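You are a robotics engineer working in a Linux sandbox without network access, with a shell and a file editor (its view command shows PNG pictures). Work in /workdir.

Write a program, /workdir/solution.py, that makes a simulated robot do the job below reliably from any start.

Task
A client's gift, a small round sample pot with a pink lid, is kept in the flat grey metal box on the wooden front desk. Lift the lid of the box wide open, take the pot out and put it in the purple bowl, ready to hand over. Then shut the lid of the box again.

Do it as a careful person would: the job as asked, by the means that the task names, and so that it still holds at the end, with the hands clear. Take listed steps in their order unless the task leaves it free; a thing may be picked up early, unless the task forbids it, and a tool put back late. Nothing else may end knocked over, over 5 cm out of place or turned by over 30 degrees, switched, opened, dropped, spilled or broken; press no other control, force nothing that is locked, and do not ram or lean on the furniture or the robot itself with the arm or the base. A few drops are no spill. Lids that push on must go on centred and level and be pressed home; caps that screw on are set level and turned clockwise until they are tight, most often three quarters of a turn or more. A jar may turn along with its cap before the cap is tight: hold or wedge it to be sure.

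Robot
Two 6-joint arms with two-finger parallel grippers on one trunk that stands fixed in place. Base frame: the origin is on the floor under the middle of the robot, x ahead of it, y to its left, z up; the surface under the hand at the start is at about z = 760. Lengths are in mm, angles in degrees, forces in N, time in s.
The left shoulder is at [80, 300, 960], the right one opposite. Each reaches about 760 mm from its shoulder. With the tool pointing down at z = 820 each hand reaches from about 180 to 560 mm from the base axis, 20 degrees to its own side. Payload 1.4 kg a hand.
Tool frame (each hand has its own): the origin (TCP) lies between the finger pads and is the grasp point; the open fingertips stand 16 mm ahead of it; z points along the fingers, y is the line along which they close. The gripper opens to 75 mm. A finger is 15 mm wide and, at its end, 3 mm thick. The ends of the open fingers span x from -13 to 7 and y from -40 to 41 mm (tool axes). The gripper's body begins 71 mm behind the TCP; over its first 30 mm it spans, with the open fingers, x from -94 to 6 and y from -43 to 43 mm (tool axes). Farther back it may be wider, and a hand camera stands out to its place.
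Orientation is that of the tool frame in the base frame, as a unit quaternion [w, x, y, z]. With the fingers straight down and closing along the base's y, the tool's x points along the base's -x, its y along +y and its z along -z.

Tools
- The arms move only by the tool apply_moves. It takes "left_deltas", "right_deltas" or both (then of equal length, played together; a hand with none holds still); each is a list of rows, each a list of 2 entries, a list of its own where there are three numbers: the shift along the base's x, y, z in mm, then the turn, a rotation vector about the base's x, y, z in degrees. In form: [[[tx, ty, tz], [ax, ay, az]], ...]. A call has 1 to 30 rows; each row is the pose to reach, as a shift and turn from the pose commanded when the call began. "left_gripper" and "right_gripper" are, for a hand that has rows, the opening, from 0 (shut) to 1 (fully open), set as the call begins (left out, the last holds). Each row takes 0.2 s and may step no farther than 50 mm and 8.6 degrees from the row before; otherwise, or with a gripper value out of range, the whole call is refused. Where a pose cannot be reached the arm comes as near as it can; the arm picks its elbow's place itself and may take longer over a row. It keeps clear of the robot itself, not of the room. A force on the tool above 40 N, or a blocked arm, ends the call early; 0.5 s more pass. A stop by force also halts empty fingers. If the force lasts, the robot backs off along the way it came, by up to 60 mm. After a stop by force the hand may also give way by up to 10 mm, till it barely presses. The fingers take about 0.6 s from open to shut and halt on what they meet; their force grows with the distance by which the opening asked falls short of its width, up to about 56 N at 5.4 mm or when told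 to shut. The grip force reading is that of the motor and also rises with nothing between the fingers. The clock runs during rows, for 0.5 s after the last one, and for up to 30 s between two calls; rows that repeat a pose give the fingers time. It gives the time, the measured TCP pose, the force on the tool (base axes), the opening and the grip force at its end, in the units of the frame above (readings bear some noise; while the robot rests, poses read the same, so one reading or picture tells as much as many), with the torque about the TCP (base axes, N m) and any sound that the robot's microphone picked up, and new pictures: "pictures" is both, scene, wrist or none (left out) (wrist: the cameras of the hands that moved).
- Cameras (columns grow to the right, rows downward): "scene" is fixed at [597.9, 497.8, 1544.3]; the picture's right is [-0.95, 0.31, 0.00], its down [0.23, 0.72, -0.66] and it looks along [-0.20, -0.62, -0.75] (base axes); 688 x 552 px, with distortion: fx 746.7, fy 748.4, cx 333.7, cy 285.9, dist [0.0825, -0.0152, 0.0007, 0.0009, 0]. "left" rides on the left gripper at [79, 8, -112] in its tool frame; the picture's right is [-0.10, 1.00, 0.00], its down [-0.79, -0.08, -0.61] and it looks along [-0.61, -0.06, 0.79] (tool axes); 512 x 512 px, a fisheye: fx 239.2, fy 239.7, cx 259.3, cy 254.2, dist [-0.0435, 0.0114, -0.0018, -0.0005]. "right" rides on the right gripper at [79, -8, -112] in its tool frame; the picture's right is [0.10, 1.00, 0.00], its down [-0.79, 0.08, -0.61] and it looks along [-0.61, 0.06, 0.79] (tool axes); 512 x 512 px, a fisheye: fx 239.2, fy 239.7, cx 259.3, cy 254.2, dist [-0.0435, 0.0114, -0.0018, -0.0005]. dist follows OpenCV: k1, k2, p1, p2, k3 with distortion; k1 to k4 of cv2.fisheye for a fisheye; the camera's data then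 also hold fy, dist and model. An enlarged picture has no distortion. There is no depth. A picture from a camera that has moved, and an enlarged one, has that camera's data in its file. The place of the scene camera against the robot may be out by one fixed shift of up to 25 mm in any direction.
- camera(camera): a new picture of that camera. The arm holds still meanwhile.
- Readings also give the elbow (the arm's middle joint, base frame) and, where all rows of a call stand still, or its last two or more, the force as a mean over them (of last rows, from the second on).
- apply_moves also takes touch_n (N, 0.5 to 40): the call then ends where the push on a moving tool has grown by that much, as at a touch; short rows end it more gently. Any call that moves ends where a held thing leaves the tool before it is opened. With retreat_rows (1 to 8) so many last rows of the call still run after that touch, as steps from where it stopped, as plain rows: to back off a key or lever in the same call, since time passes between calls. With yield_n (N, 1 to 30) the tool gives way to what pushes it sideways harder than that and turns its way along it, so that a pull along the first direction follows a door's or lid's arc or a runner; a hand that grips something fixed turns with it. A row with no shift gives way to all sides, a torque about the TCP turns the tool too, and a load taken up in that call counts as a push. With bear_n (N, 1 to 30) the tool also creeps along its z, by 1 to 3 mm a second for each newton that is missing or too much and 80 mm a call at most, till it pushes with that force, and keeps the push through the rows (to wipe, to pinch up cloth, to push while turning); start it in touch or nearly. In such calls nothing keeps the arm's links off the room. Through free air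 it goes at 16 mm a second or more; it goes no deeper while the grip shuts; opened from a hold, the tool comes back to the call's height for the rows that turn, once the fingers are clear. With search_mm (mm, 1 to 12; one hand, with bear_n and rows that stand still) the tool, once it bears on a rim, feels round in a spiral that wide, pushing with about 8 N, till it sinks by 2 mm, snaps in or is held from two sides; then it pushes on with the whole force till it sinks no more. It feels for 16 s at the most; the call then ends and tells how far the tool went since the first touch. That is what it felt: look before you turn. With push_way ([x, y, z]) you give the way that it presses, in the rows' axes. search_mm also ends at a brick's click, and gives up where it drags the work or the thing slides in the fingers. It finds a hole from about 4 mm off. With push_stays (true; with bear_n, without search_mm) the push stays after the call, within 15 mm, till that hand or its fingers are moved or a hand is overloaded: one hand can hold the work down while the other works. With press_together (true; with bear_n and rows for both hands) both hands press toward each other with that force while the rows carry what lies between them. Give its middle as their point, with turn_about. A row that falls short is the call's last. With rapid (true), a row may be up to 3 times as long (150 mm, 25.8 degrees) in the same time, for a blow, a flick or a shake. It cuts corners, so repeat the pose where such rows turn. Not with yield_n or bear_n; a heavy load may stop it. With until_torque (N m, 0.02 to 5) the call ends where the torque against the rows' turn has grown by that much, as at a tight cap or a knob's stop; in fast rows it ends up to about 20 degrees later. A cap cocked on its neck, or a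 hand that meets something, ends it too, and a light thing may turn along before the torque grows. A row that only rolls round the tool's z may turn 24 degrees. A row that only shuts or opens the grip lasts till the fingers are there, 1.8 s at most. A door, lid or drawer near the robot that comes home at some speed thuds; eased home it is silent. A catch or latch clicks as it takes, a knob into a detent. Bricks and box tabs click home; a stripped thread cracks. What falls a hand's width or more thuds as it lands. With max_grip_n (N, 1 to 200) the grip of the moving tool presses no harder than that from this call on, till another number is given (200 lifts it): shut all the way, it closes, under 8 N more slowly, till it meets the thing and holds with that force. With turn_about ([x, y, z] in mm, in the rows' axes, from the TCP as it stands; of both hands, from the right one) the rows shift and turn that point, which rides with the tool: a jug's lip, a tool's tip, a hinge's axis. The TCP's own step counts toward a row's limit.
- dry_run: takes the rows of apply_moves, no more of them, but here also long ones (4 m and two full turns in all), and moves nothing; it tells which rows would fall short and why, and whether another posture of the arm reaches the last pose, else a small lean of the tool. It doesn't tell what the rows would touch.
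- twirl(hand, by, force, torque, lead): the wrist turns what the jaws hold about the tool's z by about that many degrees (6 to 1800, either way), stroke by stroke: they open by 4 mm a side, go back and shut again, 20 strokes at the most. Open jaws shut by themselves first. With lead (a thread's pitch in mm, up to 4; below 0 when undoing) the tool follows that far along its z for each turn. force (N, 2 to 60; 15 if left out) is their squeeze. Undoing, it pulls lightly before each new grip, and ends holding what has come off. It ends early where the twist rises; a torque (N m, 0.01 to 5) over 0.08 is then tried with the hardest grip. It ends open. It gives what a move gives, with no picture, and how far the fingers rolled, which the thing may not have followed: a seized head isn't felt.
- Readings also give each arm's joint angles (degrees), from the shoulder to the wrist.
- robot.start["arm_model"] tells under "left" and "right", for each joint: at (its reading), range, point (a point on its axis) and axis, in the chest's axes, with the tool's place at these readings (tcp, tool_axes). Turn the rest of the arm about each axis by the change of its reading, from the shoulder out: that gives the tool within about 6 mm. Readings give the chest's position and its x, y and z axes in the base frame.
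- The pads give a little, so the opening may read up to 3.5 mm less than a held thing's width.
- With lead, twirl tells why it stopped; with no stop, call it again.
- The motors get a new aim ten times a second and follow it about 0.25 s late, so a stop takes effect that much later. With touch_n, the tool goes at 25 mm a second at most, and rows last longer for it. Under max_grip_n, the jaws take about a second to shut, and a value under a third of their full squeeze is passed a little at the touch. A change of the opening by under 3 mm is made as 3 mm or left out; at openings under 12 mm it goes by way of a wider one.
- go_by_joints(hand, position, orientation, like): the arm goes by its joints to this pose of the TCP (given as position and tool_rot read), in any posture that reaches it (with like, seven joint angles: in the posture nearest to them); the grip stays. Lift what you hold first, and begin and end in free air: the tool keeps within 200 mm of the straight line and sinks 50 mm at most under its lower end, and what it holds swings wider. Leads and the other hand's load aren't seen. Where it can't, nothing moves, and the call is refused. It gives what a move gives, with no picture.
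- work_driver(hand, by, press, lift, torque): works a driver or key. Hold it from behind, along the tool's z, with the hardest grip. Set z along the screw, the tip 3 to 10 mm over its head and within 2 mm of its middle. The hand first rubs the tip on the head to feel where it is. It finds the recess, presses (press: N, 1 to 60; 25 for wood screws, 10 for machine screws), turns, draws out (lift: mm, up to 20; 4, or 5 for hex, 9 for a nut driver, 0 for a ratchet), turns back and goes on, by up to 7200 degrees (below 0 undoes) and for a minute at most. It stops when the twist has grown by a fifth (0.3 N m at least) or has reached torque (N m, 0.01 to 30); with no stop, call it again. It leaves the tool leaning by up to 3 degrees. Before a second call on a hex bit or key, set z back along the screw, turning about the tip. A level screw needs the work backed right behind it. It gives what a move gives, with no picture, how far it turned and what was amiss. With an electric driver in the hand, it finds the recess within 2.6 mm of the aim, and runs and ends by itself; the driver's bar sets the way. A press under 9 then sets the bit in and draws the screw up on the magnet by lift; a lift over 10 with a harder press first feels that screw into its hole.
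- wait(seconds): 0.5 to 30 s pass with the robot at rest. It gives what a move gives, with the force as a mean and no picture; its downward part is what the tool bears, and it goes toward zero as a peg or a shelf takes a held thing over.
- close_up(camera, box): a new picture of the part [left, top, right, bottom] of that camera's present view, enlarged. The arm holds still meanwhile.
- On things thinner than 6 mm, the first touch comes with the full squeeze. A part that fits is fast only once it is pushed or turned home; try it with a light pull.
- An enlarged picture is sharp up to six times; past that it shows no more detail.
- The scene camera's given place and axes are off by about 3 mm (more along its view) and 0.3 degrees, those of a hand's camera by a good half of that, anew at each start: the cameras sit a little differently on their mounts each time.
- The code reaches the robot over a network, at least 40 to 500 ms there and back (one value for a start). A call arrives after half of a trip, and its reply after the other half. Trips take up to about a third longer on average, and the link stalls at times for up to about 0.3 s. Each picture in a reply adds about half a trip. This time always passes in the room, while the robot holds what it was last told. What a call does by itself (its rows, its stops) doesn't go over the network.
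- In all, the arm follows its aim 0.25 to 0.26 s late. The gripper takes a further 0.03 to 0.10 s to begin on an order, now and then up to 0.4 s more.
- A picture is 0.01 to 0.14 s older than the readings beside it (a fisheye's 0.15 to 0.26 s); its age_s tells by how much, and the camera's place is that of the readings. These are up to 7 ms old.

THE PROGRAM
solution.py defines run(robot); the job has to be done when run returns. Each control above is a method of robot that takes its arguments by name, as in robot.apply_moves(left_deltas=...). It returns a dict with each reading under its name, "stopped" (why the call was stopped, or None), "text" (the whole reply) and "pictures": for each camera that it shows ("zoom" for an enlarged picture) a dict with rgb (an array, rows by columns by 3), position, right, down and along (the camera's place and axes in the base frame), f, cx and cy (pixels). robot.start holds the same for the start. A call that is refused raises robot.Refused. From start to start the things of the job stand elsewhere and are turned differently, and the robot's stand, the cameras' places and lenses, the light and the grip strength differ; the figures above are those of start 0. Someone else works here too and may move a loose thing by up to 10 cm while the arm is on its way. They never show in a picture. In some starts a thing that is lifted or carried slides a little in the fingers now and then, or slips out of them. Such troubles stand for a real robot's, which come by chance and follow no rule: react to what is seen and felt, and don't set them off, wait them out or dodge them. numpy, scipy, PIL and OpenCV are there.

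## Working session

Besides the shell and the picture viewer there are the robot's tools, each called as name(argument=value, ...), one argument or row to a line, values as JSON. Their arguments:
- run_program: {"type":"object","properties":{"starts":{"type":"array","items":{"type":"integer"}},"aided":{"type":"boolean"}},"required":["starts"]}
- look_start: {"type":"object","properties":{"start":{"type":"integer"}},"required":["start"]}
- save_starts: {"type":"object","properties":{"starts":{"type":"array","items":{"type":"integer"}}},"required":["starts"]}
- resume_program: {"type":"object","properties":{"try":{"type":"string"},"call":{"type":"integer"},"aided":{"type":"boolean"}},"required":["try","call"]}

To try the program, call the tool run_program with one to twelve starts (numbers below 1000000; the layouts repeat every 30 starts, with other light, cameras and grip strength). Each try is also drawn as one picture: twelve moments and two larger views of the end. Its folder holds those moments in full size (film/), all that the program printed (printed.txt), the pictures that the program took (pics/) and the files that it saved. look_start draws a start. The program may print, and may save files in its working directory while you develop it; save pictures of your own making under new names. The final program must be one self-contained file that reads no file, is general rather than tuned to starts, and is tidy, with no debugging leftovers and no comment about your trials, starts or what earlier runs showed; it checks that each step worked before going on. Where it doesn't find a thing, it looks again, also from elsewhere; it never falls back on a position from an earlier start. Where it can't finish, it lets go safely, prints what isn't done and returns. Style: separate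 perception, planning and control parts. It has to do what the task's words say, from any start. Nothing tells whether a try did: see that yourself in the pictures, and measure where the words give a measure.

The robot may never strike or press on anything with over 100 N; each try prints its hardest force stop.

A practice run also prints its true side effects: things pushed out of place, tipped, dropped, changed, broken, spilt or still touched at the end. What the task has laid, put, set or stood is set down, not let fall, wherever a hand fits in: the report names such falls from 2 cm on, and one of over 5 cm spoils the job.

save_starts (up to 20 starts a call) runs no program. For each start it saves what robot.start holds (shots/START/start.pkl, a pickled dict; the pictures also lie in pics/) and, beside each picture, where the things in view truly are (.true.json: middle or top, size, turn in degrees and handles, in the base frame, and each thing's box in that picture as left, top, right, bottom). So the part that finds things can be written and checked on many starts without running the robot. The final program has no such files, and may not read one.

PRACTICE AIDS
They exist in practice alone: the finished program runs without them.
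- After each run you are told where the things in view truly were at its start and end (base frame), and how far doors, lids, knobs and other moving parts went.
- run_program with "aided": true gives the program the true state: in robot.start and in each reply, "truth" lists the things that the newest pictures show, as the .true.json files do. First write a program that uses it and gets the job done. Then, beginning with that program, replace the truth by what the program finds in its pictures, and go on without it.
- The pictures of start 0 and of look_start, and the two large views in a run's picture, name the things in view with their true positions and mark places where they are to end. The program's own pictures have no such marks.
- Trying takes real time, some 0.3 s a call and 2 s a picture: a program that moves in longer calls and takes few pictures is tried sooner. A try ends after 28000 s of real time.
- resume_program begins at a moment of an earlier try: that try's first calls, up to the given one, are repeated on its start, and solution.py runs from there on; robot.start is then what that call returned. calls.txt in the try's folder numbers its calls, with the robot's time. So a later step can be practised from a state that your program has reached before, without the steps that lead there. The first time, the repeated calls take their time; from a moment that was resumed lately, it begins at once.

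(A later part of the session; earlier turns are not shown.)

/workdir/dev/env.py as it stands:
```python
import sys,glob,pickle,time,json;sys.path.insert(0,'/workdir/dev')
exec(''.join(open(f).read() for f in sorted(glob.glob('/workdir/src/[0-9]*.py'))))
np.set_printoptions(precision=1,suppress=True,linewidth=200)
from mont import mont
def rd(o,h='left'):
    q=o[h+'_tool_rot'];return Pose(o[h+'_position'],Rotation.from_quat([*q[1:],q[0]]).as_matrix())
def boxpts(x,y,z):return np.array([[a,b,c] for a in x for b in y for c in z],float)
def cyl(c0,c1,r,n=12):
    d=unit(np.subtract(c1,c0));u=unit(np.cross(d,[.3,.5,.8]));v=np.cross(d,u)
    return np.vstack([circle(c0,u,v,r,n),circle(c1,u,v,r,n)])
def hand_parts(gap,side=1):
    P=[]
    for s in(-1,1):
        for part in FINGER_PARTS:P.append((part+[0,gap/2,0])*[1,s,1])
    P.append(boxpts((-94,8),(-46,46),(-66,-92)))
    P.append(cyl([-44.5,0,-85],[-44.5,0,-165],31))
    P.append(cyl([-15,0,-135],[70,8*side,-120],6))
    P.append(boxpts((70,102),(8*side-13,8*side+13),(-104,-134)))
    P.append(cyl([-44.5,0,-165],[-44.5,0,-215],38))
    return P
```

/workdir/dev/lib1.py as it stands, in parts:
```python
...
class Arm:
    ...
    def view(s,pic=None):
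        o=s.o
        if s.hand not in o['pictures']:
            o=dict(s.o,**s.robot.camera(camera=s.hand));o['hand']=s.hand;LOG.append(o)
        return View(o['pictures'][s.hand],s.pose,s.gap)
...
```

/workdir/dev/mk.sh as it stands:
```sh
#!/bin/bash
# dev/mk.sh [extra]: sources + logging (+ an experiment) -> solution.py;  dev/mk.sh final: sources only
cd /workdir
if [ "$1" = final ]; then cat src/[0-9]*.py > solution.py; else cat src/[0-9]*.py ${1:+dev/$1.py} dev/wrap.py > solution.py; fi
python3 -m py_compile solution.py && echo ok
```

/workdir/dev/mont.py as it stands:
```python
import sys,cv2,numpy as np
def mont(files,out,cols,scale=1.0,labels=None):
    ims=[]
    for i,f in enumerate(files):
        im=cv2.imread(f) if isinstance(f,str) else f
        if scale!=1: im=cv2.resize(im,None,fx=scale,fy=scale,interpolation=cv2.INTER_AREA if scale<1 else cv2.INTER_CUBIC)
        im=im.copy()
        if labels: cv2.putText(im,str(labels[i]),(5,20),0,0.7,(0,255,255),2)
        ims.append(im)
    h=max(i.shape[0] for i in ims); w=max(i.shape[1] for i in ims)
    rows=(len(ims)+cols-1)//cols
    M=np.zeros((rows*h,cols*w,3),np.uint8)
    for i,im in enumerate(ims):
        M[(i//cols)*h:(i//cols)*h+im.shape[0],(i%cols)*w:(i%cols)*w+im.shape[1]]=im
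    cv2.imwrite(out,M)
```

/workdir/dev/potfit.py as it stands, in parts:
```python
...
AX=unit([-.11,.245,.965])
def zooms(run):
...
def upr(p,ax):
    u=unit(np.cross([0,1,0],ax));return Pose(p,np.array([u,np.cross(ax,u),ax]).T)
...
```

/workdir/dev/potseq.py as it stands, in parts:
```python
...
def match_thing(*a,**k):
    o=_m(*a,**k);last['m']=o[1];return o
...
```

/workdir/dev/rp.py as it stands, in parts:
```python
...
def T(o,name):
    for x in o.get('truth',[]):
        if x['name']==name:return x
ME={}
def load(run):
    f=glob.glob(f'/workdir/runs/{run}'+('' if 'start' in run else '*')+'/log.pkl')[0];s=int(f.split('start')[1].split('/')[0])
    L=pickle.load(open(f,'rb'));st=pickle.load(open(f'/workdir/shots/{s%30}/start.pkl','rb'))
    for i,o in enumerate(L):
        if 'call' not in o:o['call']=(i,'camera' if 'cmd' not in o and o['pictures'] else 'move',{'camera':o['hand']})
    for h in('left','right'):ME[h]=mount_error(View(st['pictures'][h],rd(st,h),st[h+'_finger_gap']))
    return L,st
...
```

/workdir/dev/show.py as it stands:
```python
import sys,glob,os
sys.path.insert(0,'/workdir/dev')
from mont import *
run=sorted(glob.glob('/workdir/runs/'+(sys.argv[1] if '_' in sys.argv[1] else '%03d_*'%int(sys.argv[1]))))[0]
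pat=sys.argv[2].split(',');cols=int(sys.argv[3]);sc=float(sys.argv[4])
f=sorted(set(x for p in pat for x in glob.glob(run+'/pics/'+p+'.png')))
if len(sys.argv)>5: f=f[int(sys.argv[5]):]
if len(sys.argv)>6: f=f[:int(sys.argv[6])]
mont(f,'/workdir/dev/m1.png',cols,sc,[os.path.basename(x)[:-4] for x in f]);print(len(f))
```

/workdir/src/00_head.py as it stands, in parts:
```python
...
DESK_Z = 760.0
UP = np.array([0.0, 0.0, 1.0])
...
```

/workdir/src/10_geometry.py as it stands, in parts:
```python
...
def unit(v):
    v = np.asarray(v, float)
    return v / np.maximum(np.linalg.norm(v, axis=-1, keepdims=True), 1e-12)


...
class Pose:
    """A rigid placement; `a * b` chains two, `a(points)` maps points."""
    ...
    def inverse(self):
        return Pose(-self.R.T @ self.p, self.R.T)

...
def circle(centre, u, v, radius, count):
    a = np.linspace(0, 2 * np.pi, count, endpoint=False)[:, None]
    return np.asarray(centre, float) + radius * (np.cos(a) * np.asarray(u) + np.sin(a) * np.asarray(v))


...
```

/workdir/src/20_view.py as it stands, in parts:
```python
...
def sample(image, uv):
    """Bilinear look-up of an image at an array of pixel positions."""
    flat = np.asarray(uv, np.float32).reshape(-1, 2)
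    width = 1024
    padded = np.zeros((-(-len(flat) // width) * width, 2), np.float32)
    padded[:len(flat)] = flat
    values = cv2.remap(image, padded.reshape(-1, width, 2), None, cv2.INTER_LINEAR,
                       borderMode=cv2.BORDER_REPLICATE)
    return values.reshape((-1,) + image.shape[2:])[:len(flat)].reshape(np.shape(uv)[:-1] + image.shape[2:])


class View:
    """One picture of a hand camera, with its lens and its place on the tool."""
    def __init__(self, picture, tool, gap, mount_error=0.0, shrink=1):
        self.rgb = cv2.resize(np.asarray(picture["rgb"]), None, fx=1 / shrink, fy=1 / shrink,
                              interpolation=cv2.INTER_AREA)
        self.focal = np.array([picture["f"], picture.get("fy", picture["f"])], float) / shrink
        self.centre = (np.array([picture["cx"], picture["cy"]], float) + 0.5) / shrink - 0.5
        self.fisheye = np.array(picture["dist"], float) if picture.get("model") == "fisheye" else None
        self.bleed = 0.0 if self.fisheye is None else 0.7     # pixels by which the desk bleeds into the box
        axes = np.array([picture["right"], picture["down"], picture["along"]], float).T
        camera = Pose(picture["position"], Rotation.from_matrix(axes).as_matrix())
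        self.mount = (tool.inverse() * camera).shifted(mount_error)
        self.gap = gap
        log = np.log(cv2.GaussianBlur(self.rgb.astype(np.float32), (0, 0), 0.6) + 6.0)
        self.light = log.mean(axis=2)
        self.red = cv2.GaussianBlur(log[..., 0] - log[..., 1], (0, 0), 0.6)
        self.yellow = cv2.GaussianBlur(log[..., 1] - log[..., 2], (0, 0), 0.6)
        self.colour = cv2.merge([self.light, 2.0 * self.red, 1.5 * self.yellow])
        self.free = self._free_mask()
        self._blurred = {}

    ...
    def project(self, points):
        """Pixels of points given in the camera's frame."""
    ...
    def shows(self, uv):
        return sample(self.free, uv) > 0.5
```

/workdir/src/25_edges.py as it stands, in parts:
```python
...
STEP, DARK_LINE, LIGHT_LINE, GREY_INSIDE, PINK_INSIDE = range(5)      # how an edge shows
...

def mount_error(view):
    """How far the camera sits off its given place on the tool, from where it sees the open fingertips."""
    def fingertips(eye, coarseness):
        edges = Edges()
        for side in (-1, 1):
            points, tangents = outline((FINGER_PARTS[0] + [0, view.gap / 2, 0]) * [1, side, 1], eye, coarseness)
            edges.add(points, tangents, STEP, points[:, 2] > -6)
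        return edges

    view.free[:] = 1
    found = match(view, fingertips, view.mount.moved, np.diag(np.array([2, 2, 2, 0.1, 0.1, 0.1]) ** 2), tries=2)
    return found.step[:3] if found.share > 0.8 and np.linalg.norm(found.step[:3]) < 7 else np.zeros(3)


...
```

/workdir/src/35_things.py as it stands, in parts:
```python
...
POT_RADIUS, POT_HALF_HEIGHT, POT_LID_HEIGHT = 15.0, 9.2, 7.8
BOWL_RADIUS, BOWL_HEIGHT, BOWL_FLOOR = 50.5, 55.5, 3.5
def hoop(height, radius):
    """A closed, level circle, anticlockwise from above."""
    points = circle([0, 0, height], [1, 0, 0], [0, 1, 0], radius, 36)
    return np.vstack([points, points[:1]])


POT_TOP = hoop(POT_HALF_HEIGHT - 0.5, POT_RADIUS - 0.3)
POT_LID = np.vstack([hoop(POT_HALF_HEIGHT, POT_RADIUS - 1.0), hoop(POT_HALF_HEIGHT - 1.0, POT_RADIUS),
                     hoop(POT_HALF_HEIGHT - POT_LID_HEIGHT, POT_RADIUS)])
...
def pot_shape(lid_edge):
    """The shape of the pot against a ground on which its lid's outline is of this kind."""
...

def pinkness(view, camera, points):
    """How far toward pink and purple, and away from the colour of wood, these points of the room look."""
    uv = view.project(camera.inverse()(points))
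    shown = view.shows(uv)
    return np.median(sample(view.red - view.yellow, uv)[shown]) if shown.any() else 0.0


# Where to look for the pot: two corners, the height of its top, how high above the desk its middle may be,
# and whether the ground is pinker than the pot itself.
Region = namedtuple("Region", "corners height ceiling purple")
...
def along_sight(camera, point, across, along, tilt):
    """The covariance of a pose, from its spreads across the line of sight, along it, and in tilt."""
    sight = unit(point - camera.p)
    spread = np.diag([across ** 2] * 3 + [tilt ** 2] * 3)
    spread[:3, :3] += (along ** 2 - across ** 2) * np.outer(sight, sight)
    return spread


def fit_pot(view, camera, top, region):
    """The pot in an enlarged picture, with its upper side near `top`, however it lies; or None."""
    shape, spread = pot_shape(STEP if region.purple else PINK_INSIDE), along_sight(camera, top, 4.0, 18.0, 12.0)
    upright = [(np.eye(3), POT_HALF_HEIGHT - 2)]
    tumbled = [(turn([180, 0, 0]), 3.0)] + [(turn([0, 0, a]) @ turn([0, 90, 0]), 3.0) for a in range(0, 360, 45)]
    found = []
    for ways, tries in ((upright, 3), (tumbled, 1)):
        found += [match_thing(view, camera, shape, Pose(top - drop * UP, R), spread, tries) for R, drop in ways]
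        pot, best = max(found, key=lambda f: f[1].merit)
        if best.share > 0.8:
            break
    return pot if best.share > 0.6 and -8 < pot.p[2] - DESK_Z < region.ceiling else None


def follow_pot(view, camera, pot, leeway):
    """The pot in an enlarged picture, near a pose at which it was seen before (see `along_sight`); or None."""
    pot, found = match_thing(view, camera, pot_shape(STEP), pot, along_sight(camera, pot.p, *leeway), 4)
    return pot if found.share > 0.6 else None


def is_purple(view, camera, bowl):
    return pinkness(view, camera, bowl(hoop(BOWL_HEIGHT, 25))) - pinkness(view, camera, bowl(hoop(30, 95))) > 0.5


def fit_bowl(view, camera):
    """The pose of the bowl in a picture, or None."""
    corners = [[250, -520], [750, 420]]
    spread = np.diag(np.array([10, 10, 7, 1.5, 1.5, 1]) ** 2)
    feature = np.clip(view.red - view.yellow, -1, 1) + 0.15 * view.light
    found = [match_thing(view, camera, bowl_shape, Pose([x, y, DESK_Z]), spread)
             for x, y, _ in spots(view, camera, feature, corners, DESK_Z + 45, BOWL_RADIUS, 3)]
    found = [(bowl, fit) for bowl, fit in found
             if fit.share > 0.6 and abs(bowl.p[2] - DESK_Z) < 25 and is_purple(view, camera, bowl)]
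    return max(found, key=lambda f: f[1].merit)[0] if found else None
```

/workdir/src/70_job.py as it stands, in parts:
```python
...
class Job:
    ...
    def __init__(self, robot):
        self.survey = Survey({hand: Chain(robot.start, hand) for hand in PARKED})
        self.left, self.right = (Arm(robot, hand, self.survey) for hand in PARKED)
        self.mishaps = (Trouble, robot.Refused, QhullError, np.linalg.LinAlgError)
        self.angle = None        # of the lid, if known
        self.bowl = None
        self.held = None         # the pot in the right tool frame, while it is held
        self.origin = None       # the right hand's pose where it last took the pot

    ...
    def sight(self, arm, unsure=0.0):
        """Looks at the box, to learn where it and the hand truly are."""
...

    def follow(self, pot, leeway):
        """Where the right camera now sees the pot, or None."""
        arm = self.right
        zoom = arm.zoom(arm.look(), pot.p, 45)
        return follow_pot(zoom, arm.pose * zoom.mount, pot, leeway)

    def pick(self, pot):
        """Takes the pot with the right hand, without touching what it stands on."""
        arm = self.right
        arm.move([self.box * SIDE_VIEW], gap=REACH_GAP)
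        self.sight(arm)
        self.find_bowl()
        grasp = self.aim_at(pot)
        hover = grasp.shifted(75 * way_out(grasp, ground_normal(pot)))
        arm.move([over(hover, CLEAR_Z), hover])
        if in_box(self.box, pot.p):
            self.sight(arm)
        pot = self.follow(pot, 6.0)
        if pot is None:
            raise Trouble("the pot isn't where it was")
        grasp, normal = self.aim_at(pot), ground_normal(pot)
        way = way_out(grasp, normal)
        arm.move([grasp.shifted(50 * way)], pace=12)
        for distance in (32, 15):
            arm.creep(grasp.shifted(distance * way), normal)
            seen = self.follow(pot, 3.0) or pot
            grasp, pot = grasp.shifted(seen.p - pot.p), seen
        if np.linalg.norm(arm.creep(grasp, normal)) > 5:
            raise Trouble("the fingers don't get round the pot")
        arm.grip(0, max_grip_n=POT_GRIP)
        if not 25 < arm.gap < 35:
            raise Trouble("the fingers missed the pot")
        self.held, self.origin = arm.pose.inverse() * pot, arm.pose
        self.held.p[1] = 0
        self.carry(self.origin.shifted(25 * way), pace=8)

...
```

View /workdir/dev/m1.png

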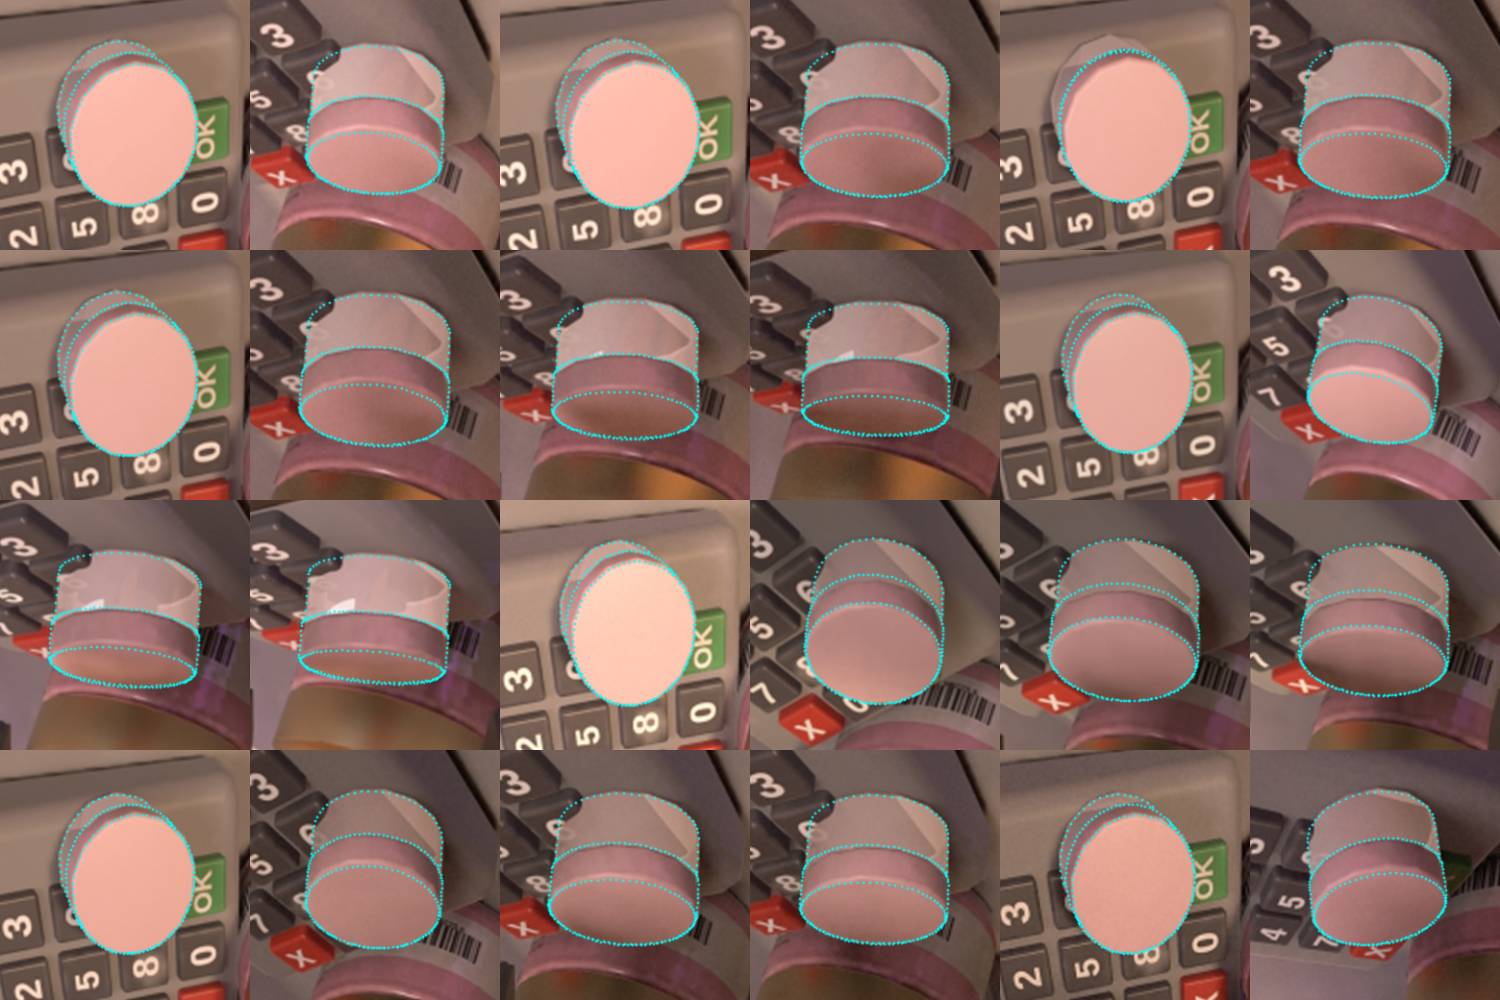

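```bash
cd /workdir/dev && cat > potneg.py <<'E'
from potfit import *
rng=np.random.default_rng(0);S=[];F=[]
for run in sys.argv[1:]:
    for o,h,v,cam,tp,t in zooms(run):
        if t['tilt']!=15 or t['centre'][2]>810:continue
        for d in([0,-34,6],[32,-10,5],[-32,0,-3]):
            if h=='right':
                p,m=match_thing(v,cam,pot_shape(STEP),upr(tp+d,AX),along_sight(cam,tp,5.,5.,12.),4)
                if np.linalg.norm(p.p-tp)>10:S.append((m.share,m.merit))
            else:
                p=fit_pot(v,cam,tp+d+[0,0,9],Region(None,50,95,False))
                F.append(None if p is None else np.round(p.p-tp))
S=np.array(S);print(np.sort(S[:,0])[-12:]*100,np.sort(S[:,1])[-8:]*100,len(S));print(F)
E
OMP_NUM_THREADS=1 python3 potneg.py 028_start8 028_start4 028_start5 028_start9 025_start3 025_start6
```

```text
[67.3 67.8 67.9 69.3 69.9 70.3 72.4 74.2 74.9 75.1 75.8 80.3] [81.3 82.3 83.2 83.3 83.9 84.1 84.6 87.5] 57
[array([ -4., -40.,  25.]), None, None, array([ -3., -40.,  25.]), array([37., 10., -7.]), None, array([  0., -42.,  17.]), array([37., 10., -7.]), None, array([ -3., -41.,  24.]), array([18.,  7., 35.]), None, array([ -5., -40.,  29.]), array([ 46.,  -2., -21.]), None, array([ -3., -40.,  29.]), None, None, array([ -1., -40.,  28.]), array([32.,  9.,  5.]), None, array([ -0., -42.,  17.]), array([34., 11., -5.]), None, array([ -4., -41.,  26.]), None, None]
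```

```bash
cd /workdir/dev && cat > potneg.py <<'E'
from potfit import *
np.set_printoptions(precision=2)
def skin(eye):
    band=hoop(POT_HALF_HEIGHT-POT_LID_HEIGHT/2,POT_RADIUS)
    top=np.vstack([hoop(POT_HALF_HEIGHT,r) for r in(4,8,12)])
    return band[np.sum(unit(band*[1,1,0])*unit(eye-band),1)>0.3],top[unit(eye-top)[:,2]>0.15]
def feat(v,cam,p):
    c=p.inverse()*cam;b,t=skin(c.p);pts=np.vstack([b,t]);uv=v.project(c.inverse()(pts))
    r,y,l=[sample(x,uv) for x in(v.red,v.yellow,v.light)]
    h=r-y;ring=v.project(c.inverse()(hoop(0,26)))
    return np.array([np.median(r),np.median(y),np.percentile(h,15),np.ptp(np.percentile(h,[10,90])),np.ptp(np.percentile(r,[10,90])),np.ptp(np.percentile(l[len(b):],[10,90])) if len(t) else 0,np.percentile(r,15)-np.median(sample(v.red,ring))])
P=[];N=[];B=[]
for run in sys.argv[1:]:
    for o,h,v,cam,tp,t in zooms(run):
        if t['tilt']==0:
            p,m=match_thing(v,cam,pot_shape(STEP),upr(tp,UP),along_sight(cam,tp,8.,8.,5.),4)
            if m.share>.7:B.append(feat(v,cam,p))
        if t['tilt']!=15 or t['centre'][2]>810:continue
        p,m=match_thing(v,cam,pot_shape(STEP),upr(tp,AX),along_sight(cam,tp,3.,2.,1.),2);P.append(feat(v,cam,p))
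        for d in([0,-34,6],[32,-10,5],[-32,0,-3],[0,38,0]):
            p,m=match_thing(v,cam,pot_shape(STEP),upr(tp+d,AX),along_sight(cam,tp,5.,8.,12.),3)
            if np.linalg.norm(p.p-tp)>12 and m.share>.55:N.append(feat(v,cam,p))
for n,X in(('pos',P),('bowl',B),('neg',N)):print(n,len(X));print(np.percentile(X,[0,10,50,90,100],axis=0))
pickle.dump((P,B,N),open('potfeat.pkl','wb'))
E
OMP_NUM_THREADS=1 python3 potneg.py 028_start8 028_start4 028_start5 028_start9 025_start3 025_start6 025_start4 025_start5 025_start8 025_start9
```

```text
pos 40
[[0.3  0.02 0.13 0.01 0.01 0.03 0.02]
 [0.41 0.06 0.27 0.02 0.02 0.04 0.13]
 [0.44 0.1  0.33 0.03 0.03 0.16 0.16]
 [0.52 0.16 0.4  0.08 0.07 0.37 0.18]
 [0.55 0.23 0.45 0.11 0.08 0.68 0.19]]
bowl 15
[[ 0.31  0.02  0.24  0.01  0.01  0.04 -0.26]
 [ 0.38  0.03  0.31  0.02  0.01  0.05 -0.17]
 [ 0.4   0.06  0.33  0.03  0.02  0.07 -0.1 ]
 [ 0.45  0.09  0.39  0.08  0.05  0.07 -0.08]
 [ 0.48  0.1   0.4   0.12  0.11  0.09 -0.08]]
neg 97
[[-0.06 -0.11 -0.5   0.03  0.03  0.   -0.38]
 [ 0.24 -0.04  0.07  0.07  0.05  0.   -0.09]
 [ 0.28  0.06  0.19  0.17  0.1   0.   -0.03]
 [ 0.65  0.14  0.65  0.92  1.07  1.09  0.16]
 [ 0.81  0.5   0.82  1.04  1.19  2.24  0.27]]
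```

```bash
cd /workdir/dev && sed -i 's/np.percentile(r,15)-np.median(sample(v.red,ring))\])/np.percentile(r,15)-np.median(sample(v.red,ring)),np.median(h)-np.median(sample(v.red-v.yellow,ring)),np.median(r)-np.median(sample(v.red,ring))])/' potneg.py && OMP_NUM_THREADS=1 python3 potneg.py 028_start8 028_start4 028_start5 028_start9 025_start3 025_start6 025_start4 025_start5 025_start8 025_start9 >/dev/null; python3 - <<'E'
import pickle,numpy as np
np.set_printoptions(precision=2,suppress=True,linewidth=200)
P,B,N=[np.array(x) for x in pickle.load(open('/workdir/dev/potfeat.pkl','rb'))]
print(np.sort(P[:,7]));print(np.sort(P[:,8]));print(np.sort(B[:,7]));print(np.sort(B[:,8]))
M=N[N[:,3]<.16];print(len(M));print(M[np.argsort(-M[:,7])][:14])
E
```

```text
[0.04 0.05 0.06 0.07 0.09 0.1  0.12 0.13 0.13 0.13 0.14 0.14 0.14 0.14 0.15 0.15 0.16 0.16 0.16 0.16 0.17 0.18 0.18 0.18 0.18 0.19 0.19 0.19 0.19 0.19 0.19 0.19 0.2  0.2  0.2  0.2  0.2  0.21 0.21
 0.24]
[0.04 0.14 0.14 0.14 0.15 0.15 0.15 0.15 0.15 0.15 0.15 0.16 0.16 0.16 0.16 0.16 0.17 0.17 0.17 0.17 0.17 0.17 0.17 0.17 0.18 0.18 0.18 0.18 0.18 0.18 0.18 0.18 0.18 0.19 0.19 0.2  0.2  0.2  0.2
 0.21]
[-0.3  -0.27 -0.27 -0.26 -0.25 -0.25 -0.25 -0.25 -0.24 -0.24 -0.19 -0.18 -0.18 -0.17 -0.17]
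[-0.23 -0.16 -0.12 -0.12 -0.12 -0.1  -0.1  -0.09 -0.09 -0.09 -0.09 -0.08 -0.08 -0.08 -0.07]
46
[[ 0.62 -0.03  0.62  0.08  0.03  0.    0.27  0.44  0.29]
 [ 0.62 -0.09  0.68  0.12  0.04  0.    0.25  0.39  0.27]
 [ 0.62 -0.08  0.68  0.13  0.04  0.    0.21  0.36  0.22]
 [ 0.63  0.02  0.58  0.07  0.04  0.    0.14  0.3   0.16]
 [ 0.71  0.    0.68  0.1   0.04  0.    0.17  0.29  0.2 ]
 [ 0.66 -0.03  0.67  0.04  0.08  0.    0.13  0.29  0.17]
 [ 0.62 -0.01  0.61  0.04  0.04  0.    0.17  0.28  0.19]
 [ 0.65 -0.03  0.66  0.03  0.06  0.    0.16  0.27  0.19]
 [ 0.66 -0.01  0.64  0.05  0.07  0.    0.13  0.27  0.17]
 [ 0.64  0.01  0.6   0.08  0.04  0.    0.15  0.26  0.17]
 [ 0.25  0.09  0.12  0.1   0.09  0.86 -0.01  0.03  0.03]
 [ 0.26  0.14  0.08  0.12  0.17  1.25 -0.09  0.03  0.01]
 [ 0.26  0.13  0.07  0.13  0.11  1.27 -0.05  0.02 -0.  ]
 [ 0.29  0.08  0.21  0.03  0.09  0.    0.02  0.02  0.04]]
```

```bash
cd /workdir/dev && python3 - <<'E'
s=open('../src/35_things.py').read()
a=s.index('def pinkness');b=s.index('# Where to look for the pot')
s=s[:a]+'''def tints(view, camera, points):
    """How far toward pink and purple, and away from grey and wood, those points look that are in sight."""
    uv = view.project(camera.inverse()(points))
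    shown = view.shows(uv)
    return sample(view.red - 0.6 * view.yellow, uv[shown]) if shown.any() else np.full(1, np.nan)


def has_pink_lid(view, camera, pot, purple):
    """Tells whether the lid of a supposed pot is of one colour: pinker than the ground, unless that is purple."""
    eye = pot.inverse()(camera.p)
    band = POT_BAND[np.sum(unit(POT_BAND * [1, 1, 0]) * unit(eye - POT_BAND), axis=1) > 0.3]
    lid = tints(view, camera, pot(np.vstack([band, POT_FACE[unit(eye - POT_FACE)[:, 2] > 0.15]])))
    around = tints(view, camera, circle(pot.p, camera.R[:, 0], camera.R[:, 1], 1.8 * POT_RADIUS, 36))
    low, middle, high = np.percentile(lid, [10, 50, 90])
    return high - low < 0.16 and (middle - np.median(around)) * (-1 if purple else 1) > 0.04


'''+s[b:]
s=s.replace('''POT_LID = np''','''POT_BAND = hoop(POT_HALF_HEIGHT - POT_LID_HEIGHT / 2, POT_RADIUS)
POT_FACE = np.vstack([hoop(POT_HALF_HEIGHT, radius) for radius in (4, 8, 12)])
POT_LID = np''',1)
s=s.replace('''        pot, best = max(found, key=lambda f: f[1].merit)
        if best.share > 0.8:
            break
    return pot if best.share > 0.6 and -8 < pot.p[2] - DESK_Z < region.ceiling else None
''','''        found = [(pot, fit) for pot, fit in found if fit.share > 0.65 and -8 < pot.p[2] - DESK_Z < region.ceiling
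                 and has_pink_lid(view, camera, pot, region.purple)]
        if any(fit.share > 0.85 for _, fit in found):
            break
    return best_of(found)
''')
s=s.replace('''    return pot if found.share > 0.6 else None
''','''    return pot if found.share > 0.65 and has_pink_lid(view, camera, pot, False) else None
''')
s=s.replace('''    return pinkness(view, camera, bowl(hoop(BOWL_HEIGHT, 25))) - pinkness(view, camera, bowl(hoop(30, 95))) > 0.5
''','''    inside, around = (tints(view, camera, bowl(ring)) for ring in (hoop(BOWL_HEIGHT, 25), hoop(30, 95)))
    return np.median(inside) - np.median(around) > 0.3
''')
s=s.replace('''    found = [(bowl, fit) for bowl, fit in found
             if fit.share > 0.6 and abs(bowl.p[2] - DESK_Z) < 25 and is_purple(view, camera, bowl)]
    return max(found, key=lambda f: f[1].merit)[0] if found else None
''','''    return best_of([(bowl, fit) for bowl, fit in found
                    if fit.share > 0.65 and abs(bowl.p[2] - DESK_Z) < 25 and is_purple(view, camera, bowl)])
''')
s=s.replace("(tints(view, camera, bowl(ring)) for ring in","(tints(view, camera, bowl(line)) for line in")
open('../src/35_things.py','w').write(s)
s=open('../src/25_edges.py').read()
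s=s.replace('''def mount_error''','''def best_of(found):
    """Of (pose, match) pairs the pose that matched best, or None."""
    return max(found, key=lambda pair: pair[1].merit)[0] if found else None


def mount_error''')
open('../src/25_edges.py','w').write(s)
s=open('../src/70_job.py').read()
s=s.replace("pot = self.follow(pot, 6.0)","pot = self.follow(pot, across=5.0, along=5.0, tilt=12.0)")
s=s.replace("seen = self.follow(pot, 3.0) or pot","seen = self.follow(pot, across=2.5, along=0.2, tilt=0.1) or pot")
s=s.replace("def follow(self, pot, leeway):","def follow(self, pot, **leeway):")
open('../src/70_job.py','w').write(s)
s=open('../src/35_things.py').read()
s=s.replace("along_sight(camera, pot.p, *leeway)","along_sight(camera, pot.p, **leeway)")
open('../src/35_things.py','w').write(s)
E
cat > potneg.py <<'E'
from potfit import *
np.set_printoptions(precision=2)
def feat(view,camera,pot):
    eye = pot.inverse()(camera.p)
    band = POT_BAND[np.sum(unit(POT_BAND * [1, 1, 0]) * unit(eye - POT_BAND), axis=1) > 0.3]
    lid = tints(view, camera, pot(np.vstack([band, POT_FACE[unit(eye - POT_FACE)[:, 2] > 0.15]])))
    around = tints(view, camera, circle(pot.p, camera.R[:, 0], camera.R[:, 1], 1.8 * POT_RADIUS, 36))
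    low, middle, high = np.percentile(lid, [10, 50, 90])
    return high-low,middle-np.median(around)
P=[];N=[];B=[];BW=[]
for run in sys.argv[1:]:
    for o,h,v,cam,tp,t in zooms(run):
        if t['tilt']==0:
            p=fit_pot(v,cam,tp+[0,0,9],Region(None,22,45,True));B.append(feat(v,cam,p) if p else (9,9))
        if t['tilt']!=15 or t['centre'][2]>810:continue
        p,m=match_thing(v,cam,pot_shape(STEP),upr(tp,AX),along_sight(cam,tp,3.,2.,1.),2);P.append(feat(v,cam,p))
        for d in([0,-34,6],[32,-10,5],[-32,0,-3],[0,38,0]):
            p=follow_pot(v,cam,upr(tp+d,AX),dict(across=5.,along=5.,tilt=12.)) if h=='right' else fit_pot(v,cam,tp+d+[0,0,9],Region(None,50,95,False))
            N.append(0)
            if p and np.linalg.norm(p.p-tp)>12:print(run,h,d,p.p-tp,p.R[:,2],feat(v,cam,p))
    L,st=load(run)
    for o in L:
        if o['call'][1]=='camera' and o['call'][2]['camera']=='right' and T(o,'mask bowl') and o['tag'] in('place','pot_is_in_bowl','pick'):
            v=View(o['pictures']['right'],rd(o,'right'),o['right_finger_gap'],ME['right']);cam=Pose(*o['est']['right'])*v.mount
            b=fit_bowl(v,cam)
            if b:BW.append(np.median(tints(v,cam,b(hoop(BOWL_HEIGHT, 25))))-np.median(tints(v,cam,b(hoop(30,95)))))
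            else:BW.append(0)
for n,X in(('pos',P),('bowl',B)):print(n,len(X));print(np.percentile(X,[0,10,50,90,100],axis=0).T)
print(len(N),np.sort(BW))
E
OMP_NUM_THREADS=1 python3 potneg.py 028_start8 028_start4 028_start5 > o1.txt & OMP_NUM_THREADS=1 python3 potneg.py 028_start9 025_start3 025_start6 025_start4 025_start5 025_start8 025_start9 >o2.txt; wait; cat o1.txt o2.txt
```

```text
028_start4 left [0, -34, 6] [  4.8  -32.1   18.81] [-0.04 -0.97  0.22] (np.float64(0.060122674703598), np.float64(0.052906498312950134))
028_start5 left [0, -34, 6] [ -2.99 -39.56  29.19] [ 0.05  0.98 -0.17] (np.float64(0.083836829662323), np.float64(0.04480702430009842))
028_start9 left [0, -34, 6] [ -1.4  -40.3   27.82] [ 0.04  0.99 -0.16] (np.float64(0.06535707861185075), np.float64(0.046787507832050323))
025_start3 left [0, -34, 6] [  4.24 -32.1   18.03] [-0.04 -0.97  0.23] (np.float64(0.12777455747127534), np.float64(0.0508052259683609))
025_start6 left [0, -34, 6] [ -3.91 -41.03  25.51] [ 0.07  0.99 -0.15] (np.float64(0.09373200833797457), np.float64(0.07986648380756378))Traceback (most recent call last):
  File "/workdir/dev/potneg.py", line 18, in <module>
    p=follow_pot(v,cam,upr(tp+d,AX),dict(across=5.,along=5.,tilt=12.)) if h=='right' else fit_pot(v,cam,tp+d+[0,0,9],Region(None,50,95,False))
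                                                                                          ~~~~~~~^^^^^^^^^^^^^^^^^^^^^^^^^^^^^^^^^^^^^^^^^^^^^
  File "<string>", line 648, in fit_pot
  File "<string>", line 614, in has_pink_lid
  File "<string>", line 606, in tints
  File "<string>", line 250, in shows
  File "<string>", line 180, in sample
cv2.error: OpenCV(4.12.0) /io/opencv/modules/imgproc/src/imgwarp.cpp:1703: error: (-215:Assertion failed) !_map1.empty() in function 'remap'

Traceback (most recent call last):
  File "/workdir/dev/potneg.py", line 18, in <module>
    p=follow_pot(v,cam,upr(tp+d,AX),dict(across=5.,along=5.,tilt=12.)) if h=='right' else fit_pot(v,cam,tp+d+[0,0,9],Region(None,50,95,False))
                                                                                          ~~~~~~~^^^^^^^^^^^^^^^^^^^^^^^^^^^^^^^^^^^^^^^^^^^^^
  File "<string>", line 648, in fit_pot
  File "<string>", line 614, in has_pink_lid
  File "<string>", line 606, in tints
  File "<string>", line 250, in shows
  File "<string>", line 180, in sample
cv2.error: OpenCV(4.12.0) /io/opencv/modules/imgproc/src/imgwarp.cpp:1703: error: (-215:Assertion failed) !_map1.empty() in function 'remap'
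```

```bash
cd /workdir/dev && sed -i 's|padded = np.zeros((-(-len(flat) // width) \* width, 2), np.float32)|padded = np.zeros(((len(flat) // width + 1) * width, 2), np.float32)|' ../src/20_view.py && sed -i 's/QhullError, np.linalg.LinAlgError)/QhullError, ValueError, cv2.error)/' ../src/70_job.py && sed -i 's/(-1 if purple else 1) > 0.04/(-1 if purple else 1) > 0.07/' ../src/35_things.py
OMP_NUM_THREADS=1 python3 potneg.py 028_start8 028_start4 028_start5 > o1.txt & OMP_NUM_THREADS=1 python3 potneg.py 028_start9 025_start3 025_start6 025_start4 025_start5 025_start8 025_start9 >o2.txt; wait; cat o1.txt o2.txt
```

```text
pos 18
[[0.02 0.02 0.03 0.05 0.05]
 [0.04 0.15 0.17 0.22 0.23]]
bowl 2
[[ 0.02  0.02  0.03  0.04  0.04]
 [-0.22 -0.21 -0.2  -0.18 -0.18]]
72 [0.   0.   0.   0.   0.   0.   0.   0.   0.   0.   0.   0.   0.   0.   0.   0.   0.   0.   0.   0.   0.   0.   0.42 0.42 0.42 0.42 0.43 0.43 0.43 0.43 0.43 0.43 0.43 0.43 0.43 0.44 0.44 0.44 0.44
 0.44 0.45 0.45]
025_start6 left [0, -34, 6] [ -3.91 -41.03  25.51] [ 0.07  0.99 -0.15] (np.float64(0.09373200833797457), np.float64(0.07986648380756378))
pos 22
[[0.02 0.02 0.02 0.03 0.08]
 [0.14 0.15 0.19 0.21 0.23]]
bowl 13
[[ 0.01  0.01  0.02  0.07  0.12]
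 [-0.28 -0.26 -0.19 -0.15 -0.14]]
88 [0.   0.   0.   0.   0.   0.   0.   0.   0.   0.   0.   0.   0.   0.   0.   0.   0.41 0.42 0.42 0.42 0.42 0.42 0.43 0.43 0.43 0.43 0.43 0.43 0.43 0.44 0.44 0.44 0.44 0.44 0.44 0.44 0.45 0.45 0.45
 0.46 0.46 0.46]
```

```bash
cd /workdir/dev && sed -i 's/(-1 if purple else 1) > 0.07/(-1 if purple else 1) > 0.085/' ../src/35_things.py && cat > q.py <<'E'
exec(open('potneg.py').read().split('P=[]')[0])
for run in sys.argv[1:]:
    for o,h,v,cam,tp,t in zooms(run):
        if t['tilt']!=15 or t['centre'][2]>810:continue
        p,m=match_thing(v,cam,pot_shape(STEP),upr(tp,AX),along_sight(cam,tp,3.,2.,1.),2);print(run,o['call'][0],h,np.array(feat(v,cam,p)),p.p-tp)
    L,st=load(run)
    for o in L:
        if o['call'][1]=='camera' and o['call'][2]['camera']=='right' and T(o,'mask bowl') and o['tag'] in('place','pot_is_in_bowl','pick'):
            v=View(o['pictures']['right'],rd(o,'right'),o['right_finger_gap'],ME['right']);cam=Pose(*o['est']['right'])*v.mount
            b=fit_bowl(v,cam);print(o['call'][0],o['tag'],b is not None,end='; ')
    print()
E
OMP_NUM_THREADS=1 python3 q.py 028_start8 028_start4
```

```text
028_start8 95 left [0.02 0.16] [-0.37  0.62  0.69]
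028_start8 107 right [0.02 0.2 ] [-0.75  3.04  0.16]
028_start8 121 left [0.04 0.16] [-0.3   0.55  0.73]
028_start8 133 right [0.02 0.23] [-1.72 -0.52  1.19]
028_start8 147 left [0.02 0.17] [-0.44  0.46  0.69]
028_start8 159 right [0.02 0.23] [-1.94 -0.51  1.36]
028_start8 173 left [0.02 0.16] [-0.32  0.44  0.59]
028_start8 185 right [0.02 0.22] [-1.07 -0.09  0.65]
028_start8 194 right [0.04 0.21] [ 0.4  -1.14  1.  ]
028_start8 202 right [0.05 0.21] [ 0.57 -0.4  -0.42]
99 pick True; 101 pick True; 104 pick False; 106 pick False; 125 pick True; 127 pick True; 130 pick False; 132 pick False; 151 pick True; 153 pick True; 156 pick False; 158 pick False; 177 pick True; 179 pick True; 182 pick False; 184 pick False; 193 pick False; 201 pick False; 223 pick True; 225 pick True; 228 pick False; 230 pick False; 249 pick True; 251 pick True; 254 pick False; 256 pick False; 
028_start4 104 left [0.03 0.16] [-0.18  0.57  1.35]
028_start4 116 right [0.03 0.14] [-0.07  2.07  1.03]
028_start4 125 right [0.04 0.18] [1.58 1.14 0.26]
028_start4 134 right [0.05 0.17] [1.59 0.93 0.07]
108 pick True; 110 pick True; 113 pick False; 115 pick False; 124 pick False; 133 pick False; 144 place True; 155 pot_is_in_bowl True; 
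```

```bash
cd /workdir/dev && OMP_NUM_THREADS=1 python3 q.py 028_start5; python3 show.py 028_start5 '*zoom' 5 0.55
```

```text
028_start5 93 left [0.05 0.04] [-0.95  1.26  1.18]
028_start5 105 right [0.04 0.16] [-0.71  0.73  0.88]
028_start5 112 right [0.02 0.19] [ 0.88 -1.73  1.37]
028_start5 119 right [0.02 0.18] [ 0.77 -1.97  0.86]
97 pick True; 99 pick True; 102 pick False; 104 pick False; 111 pick False; 118 pick False; 128 place True; 140 pot_is_in_bowl True; 
5
```

View /workdir/dev/m1.png

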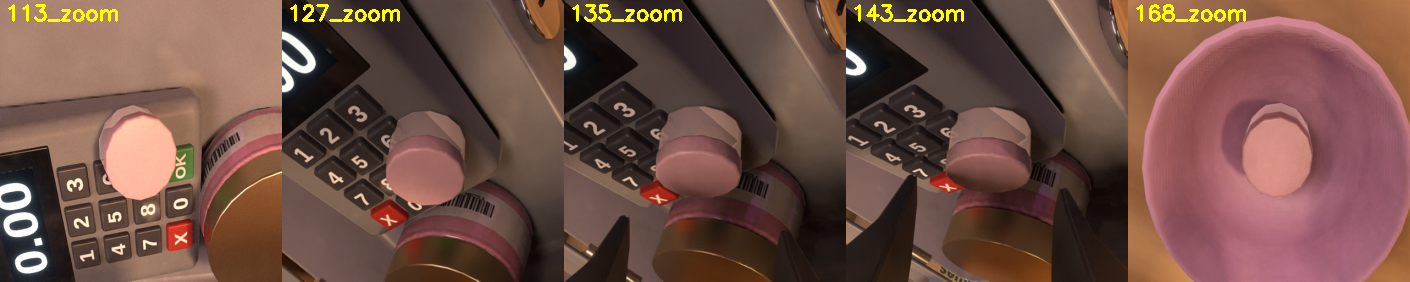

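```bash
cd /workdir/dev && python3 - <<'E'
s=open('../src/35_things.py').read()
a=s.index('def tints');b=s.index('# Where to look for the pot')
s=s[:a]+'''def colours(view, camera, points):
    """The tint and the lightness of those points of the room that are in sight."""
    uv = view.project(camera.inverse()(points))
    uv = uv[view.shows(uv)]
    return np.array([sample(view.tint, uv), sample(view.light, uv)]) if len(uv) else np.full((2, 1), np.nan)


def has_pink_lid(view, camera, pot, purple):
    """Tells whether the lid of a supposed pot is of one colour, and stands out as it should from its ground."""
    eye = pot.inverse()(camera.p)
    band = POT_BAND[np.sum(unit(POT_BAND * [1, 1, 0]) * unit(eye - POT_BAND), axis=1) > 0.3]
    lid = colours(view, camera, pot(np.vstack([band, POT_FACE[unit(eye - POT_FACE)[:, 2] > 0.15]])))
    around = colours(view, camera, circle(pot.p, camera.R[:, 0], camera.R[:, 1], 1.8 * POT_RADIUS, 36))
    pinker, lighter = np.median(lid, axis=1) - np.median(around, axis=1)
    even = np.ptp(np.percentile(lid[0], [10, 90])) < 0.16
    return even and pinker * (-1 if purple else 1) + 0.2 * max(lighter, 0) > 0.085


'''+s[b:]
s=s.replace('''(tints(view, camera, bowl(line)) for line''','''(colours(view, camera, bowl(line))[0] for line''')
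open('../src/35_things.py','w').write(s)
s=open('../src/20_view.py').read()
s=s.replace('''        self.colour = cv2''','''        self.tint = self.red - 0.6 * self.yellow              # grows from wood over grey to pink and purple
        self.colour = cv2''')
open('../src/20_view.py','w').write(s)
s=open('potneg.py').read()
a=s.index('    lid = tints');b=s.index('P=[]')
s=s[:a]+'''    lid = colours(view, camera, pot(np.vstack([band, POT_FACE[unit(eye - POT_FACE)[:, 2] > 0.15]])))
    around = colours(view, camera, circle(pot.p, camera.R[:, 0], camera.R[:, 1], 1.8 * POT_RADIUS, 36))
    pinker, lighter = np.median(lid, axis=1) - np.median(around, axis=1)
    return np.ptp(np.percentile(lid[0], [10, 90])),pinker+.2*max(lighter,0),lighter
'''+s[b:]
a=s.index('    L,st=load(run)');b=s.index('for n,X in')
s=s[:a]+s[b:]
open('potneg.py','w').write(s)
E
OMP_NUM_THREADS=1 python3 potneg.py 028_start8 028_start4 028_start5 > o1.txt & OMP_NUM_THREADS=1 python3 potneg.py 028_start9 025_start3 025_start6 025_start4 025_start5 025_start8 025_start9 >o2.txt; wait; cat o1.txt o2.txt; cd ..; dev/mk.sh
```

```text
pos 18
[[ 0.02  0.02  0.03  0.05  0.05]
 [ 0.16  0.23  0.29  0.32  0.32]
 [-0.02  0.29  0.61  0.67  0.83]]
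bowl 2
[[ 0.02  0.02  0.03  0.04  0.04]
 [-0.14 -0.14 -0.13 -0.11 -0.11]
 [ 0.34  0.34  0.35  0.36  0.36]]
72 []
pos 22
[[0.02 0.02 0.02 0.03 0.08]
 [0.24 0.29 0.32 0.34 0.35]
 [0.28 0.49 0.64 0.79 0.8 ]]
bowl 13
[[ 0.01  0.01  0.02  0.07  0.12]
 [-0.23 -0.18 -0.12 -0.08 -0.07]
 [ 0.25  0.28  0.37  0.4   0.41]]
88 []
ok
```

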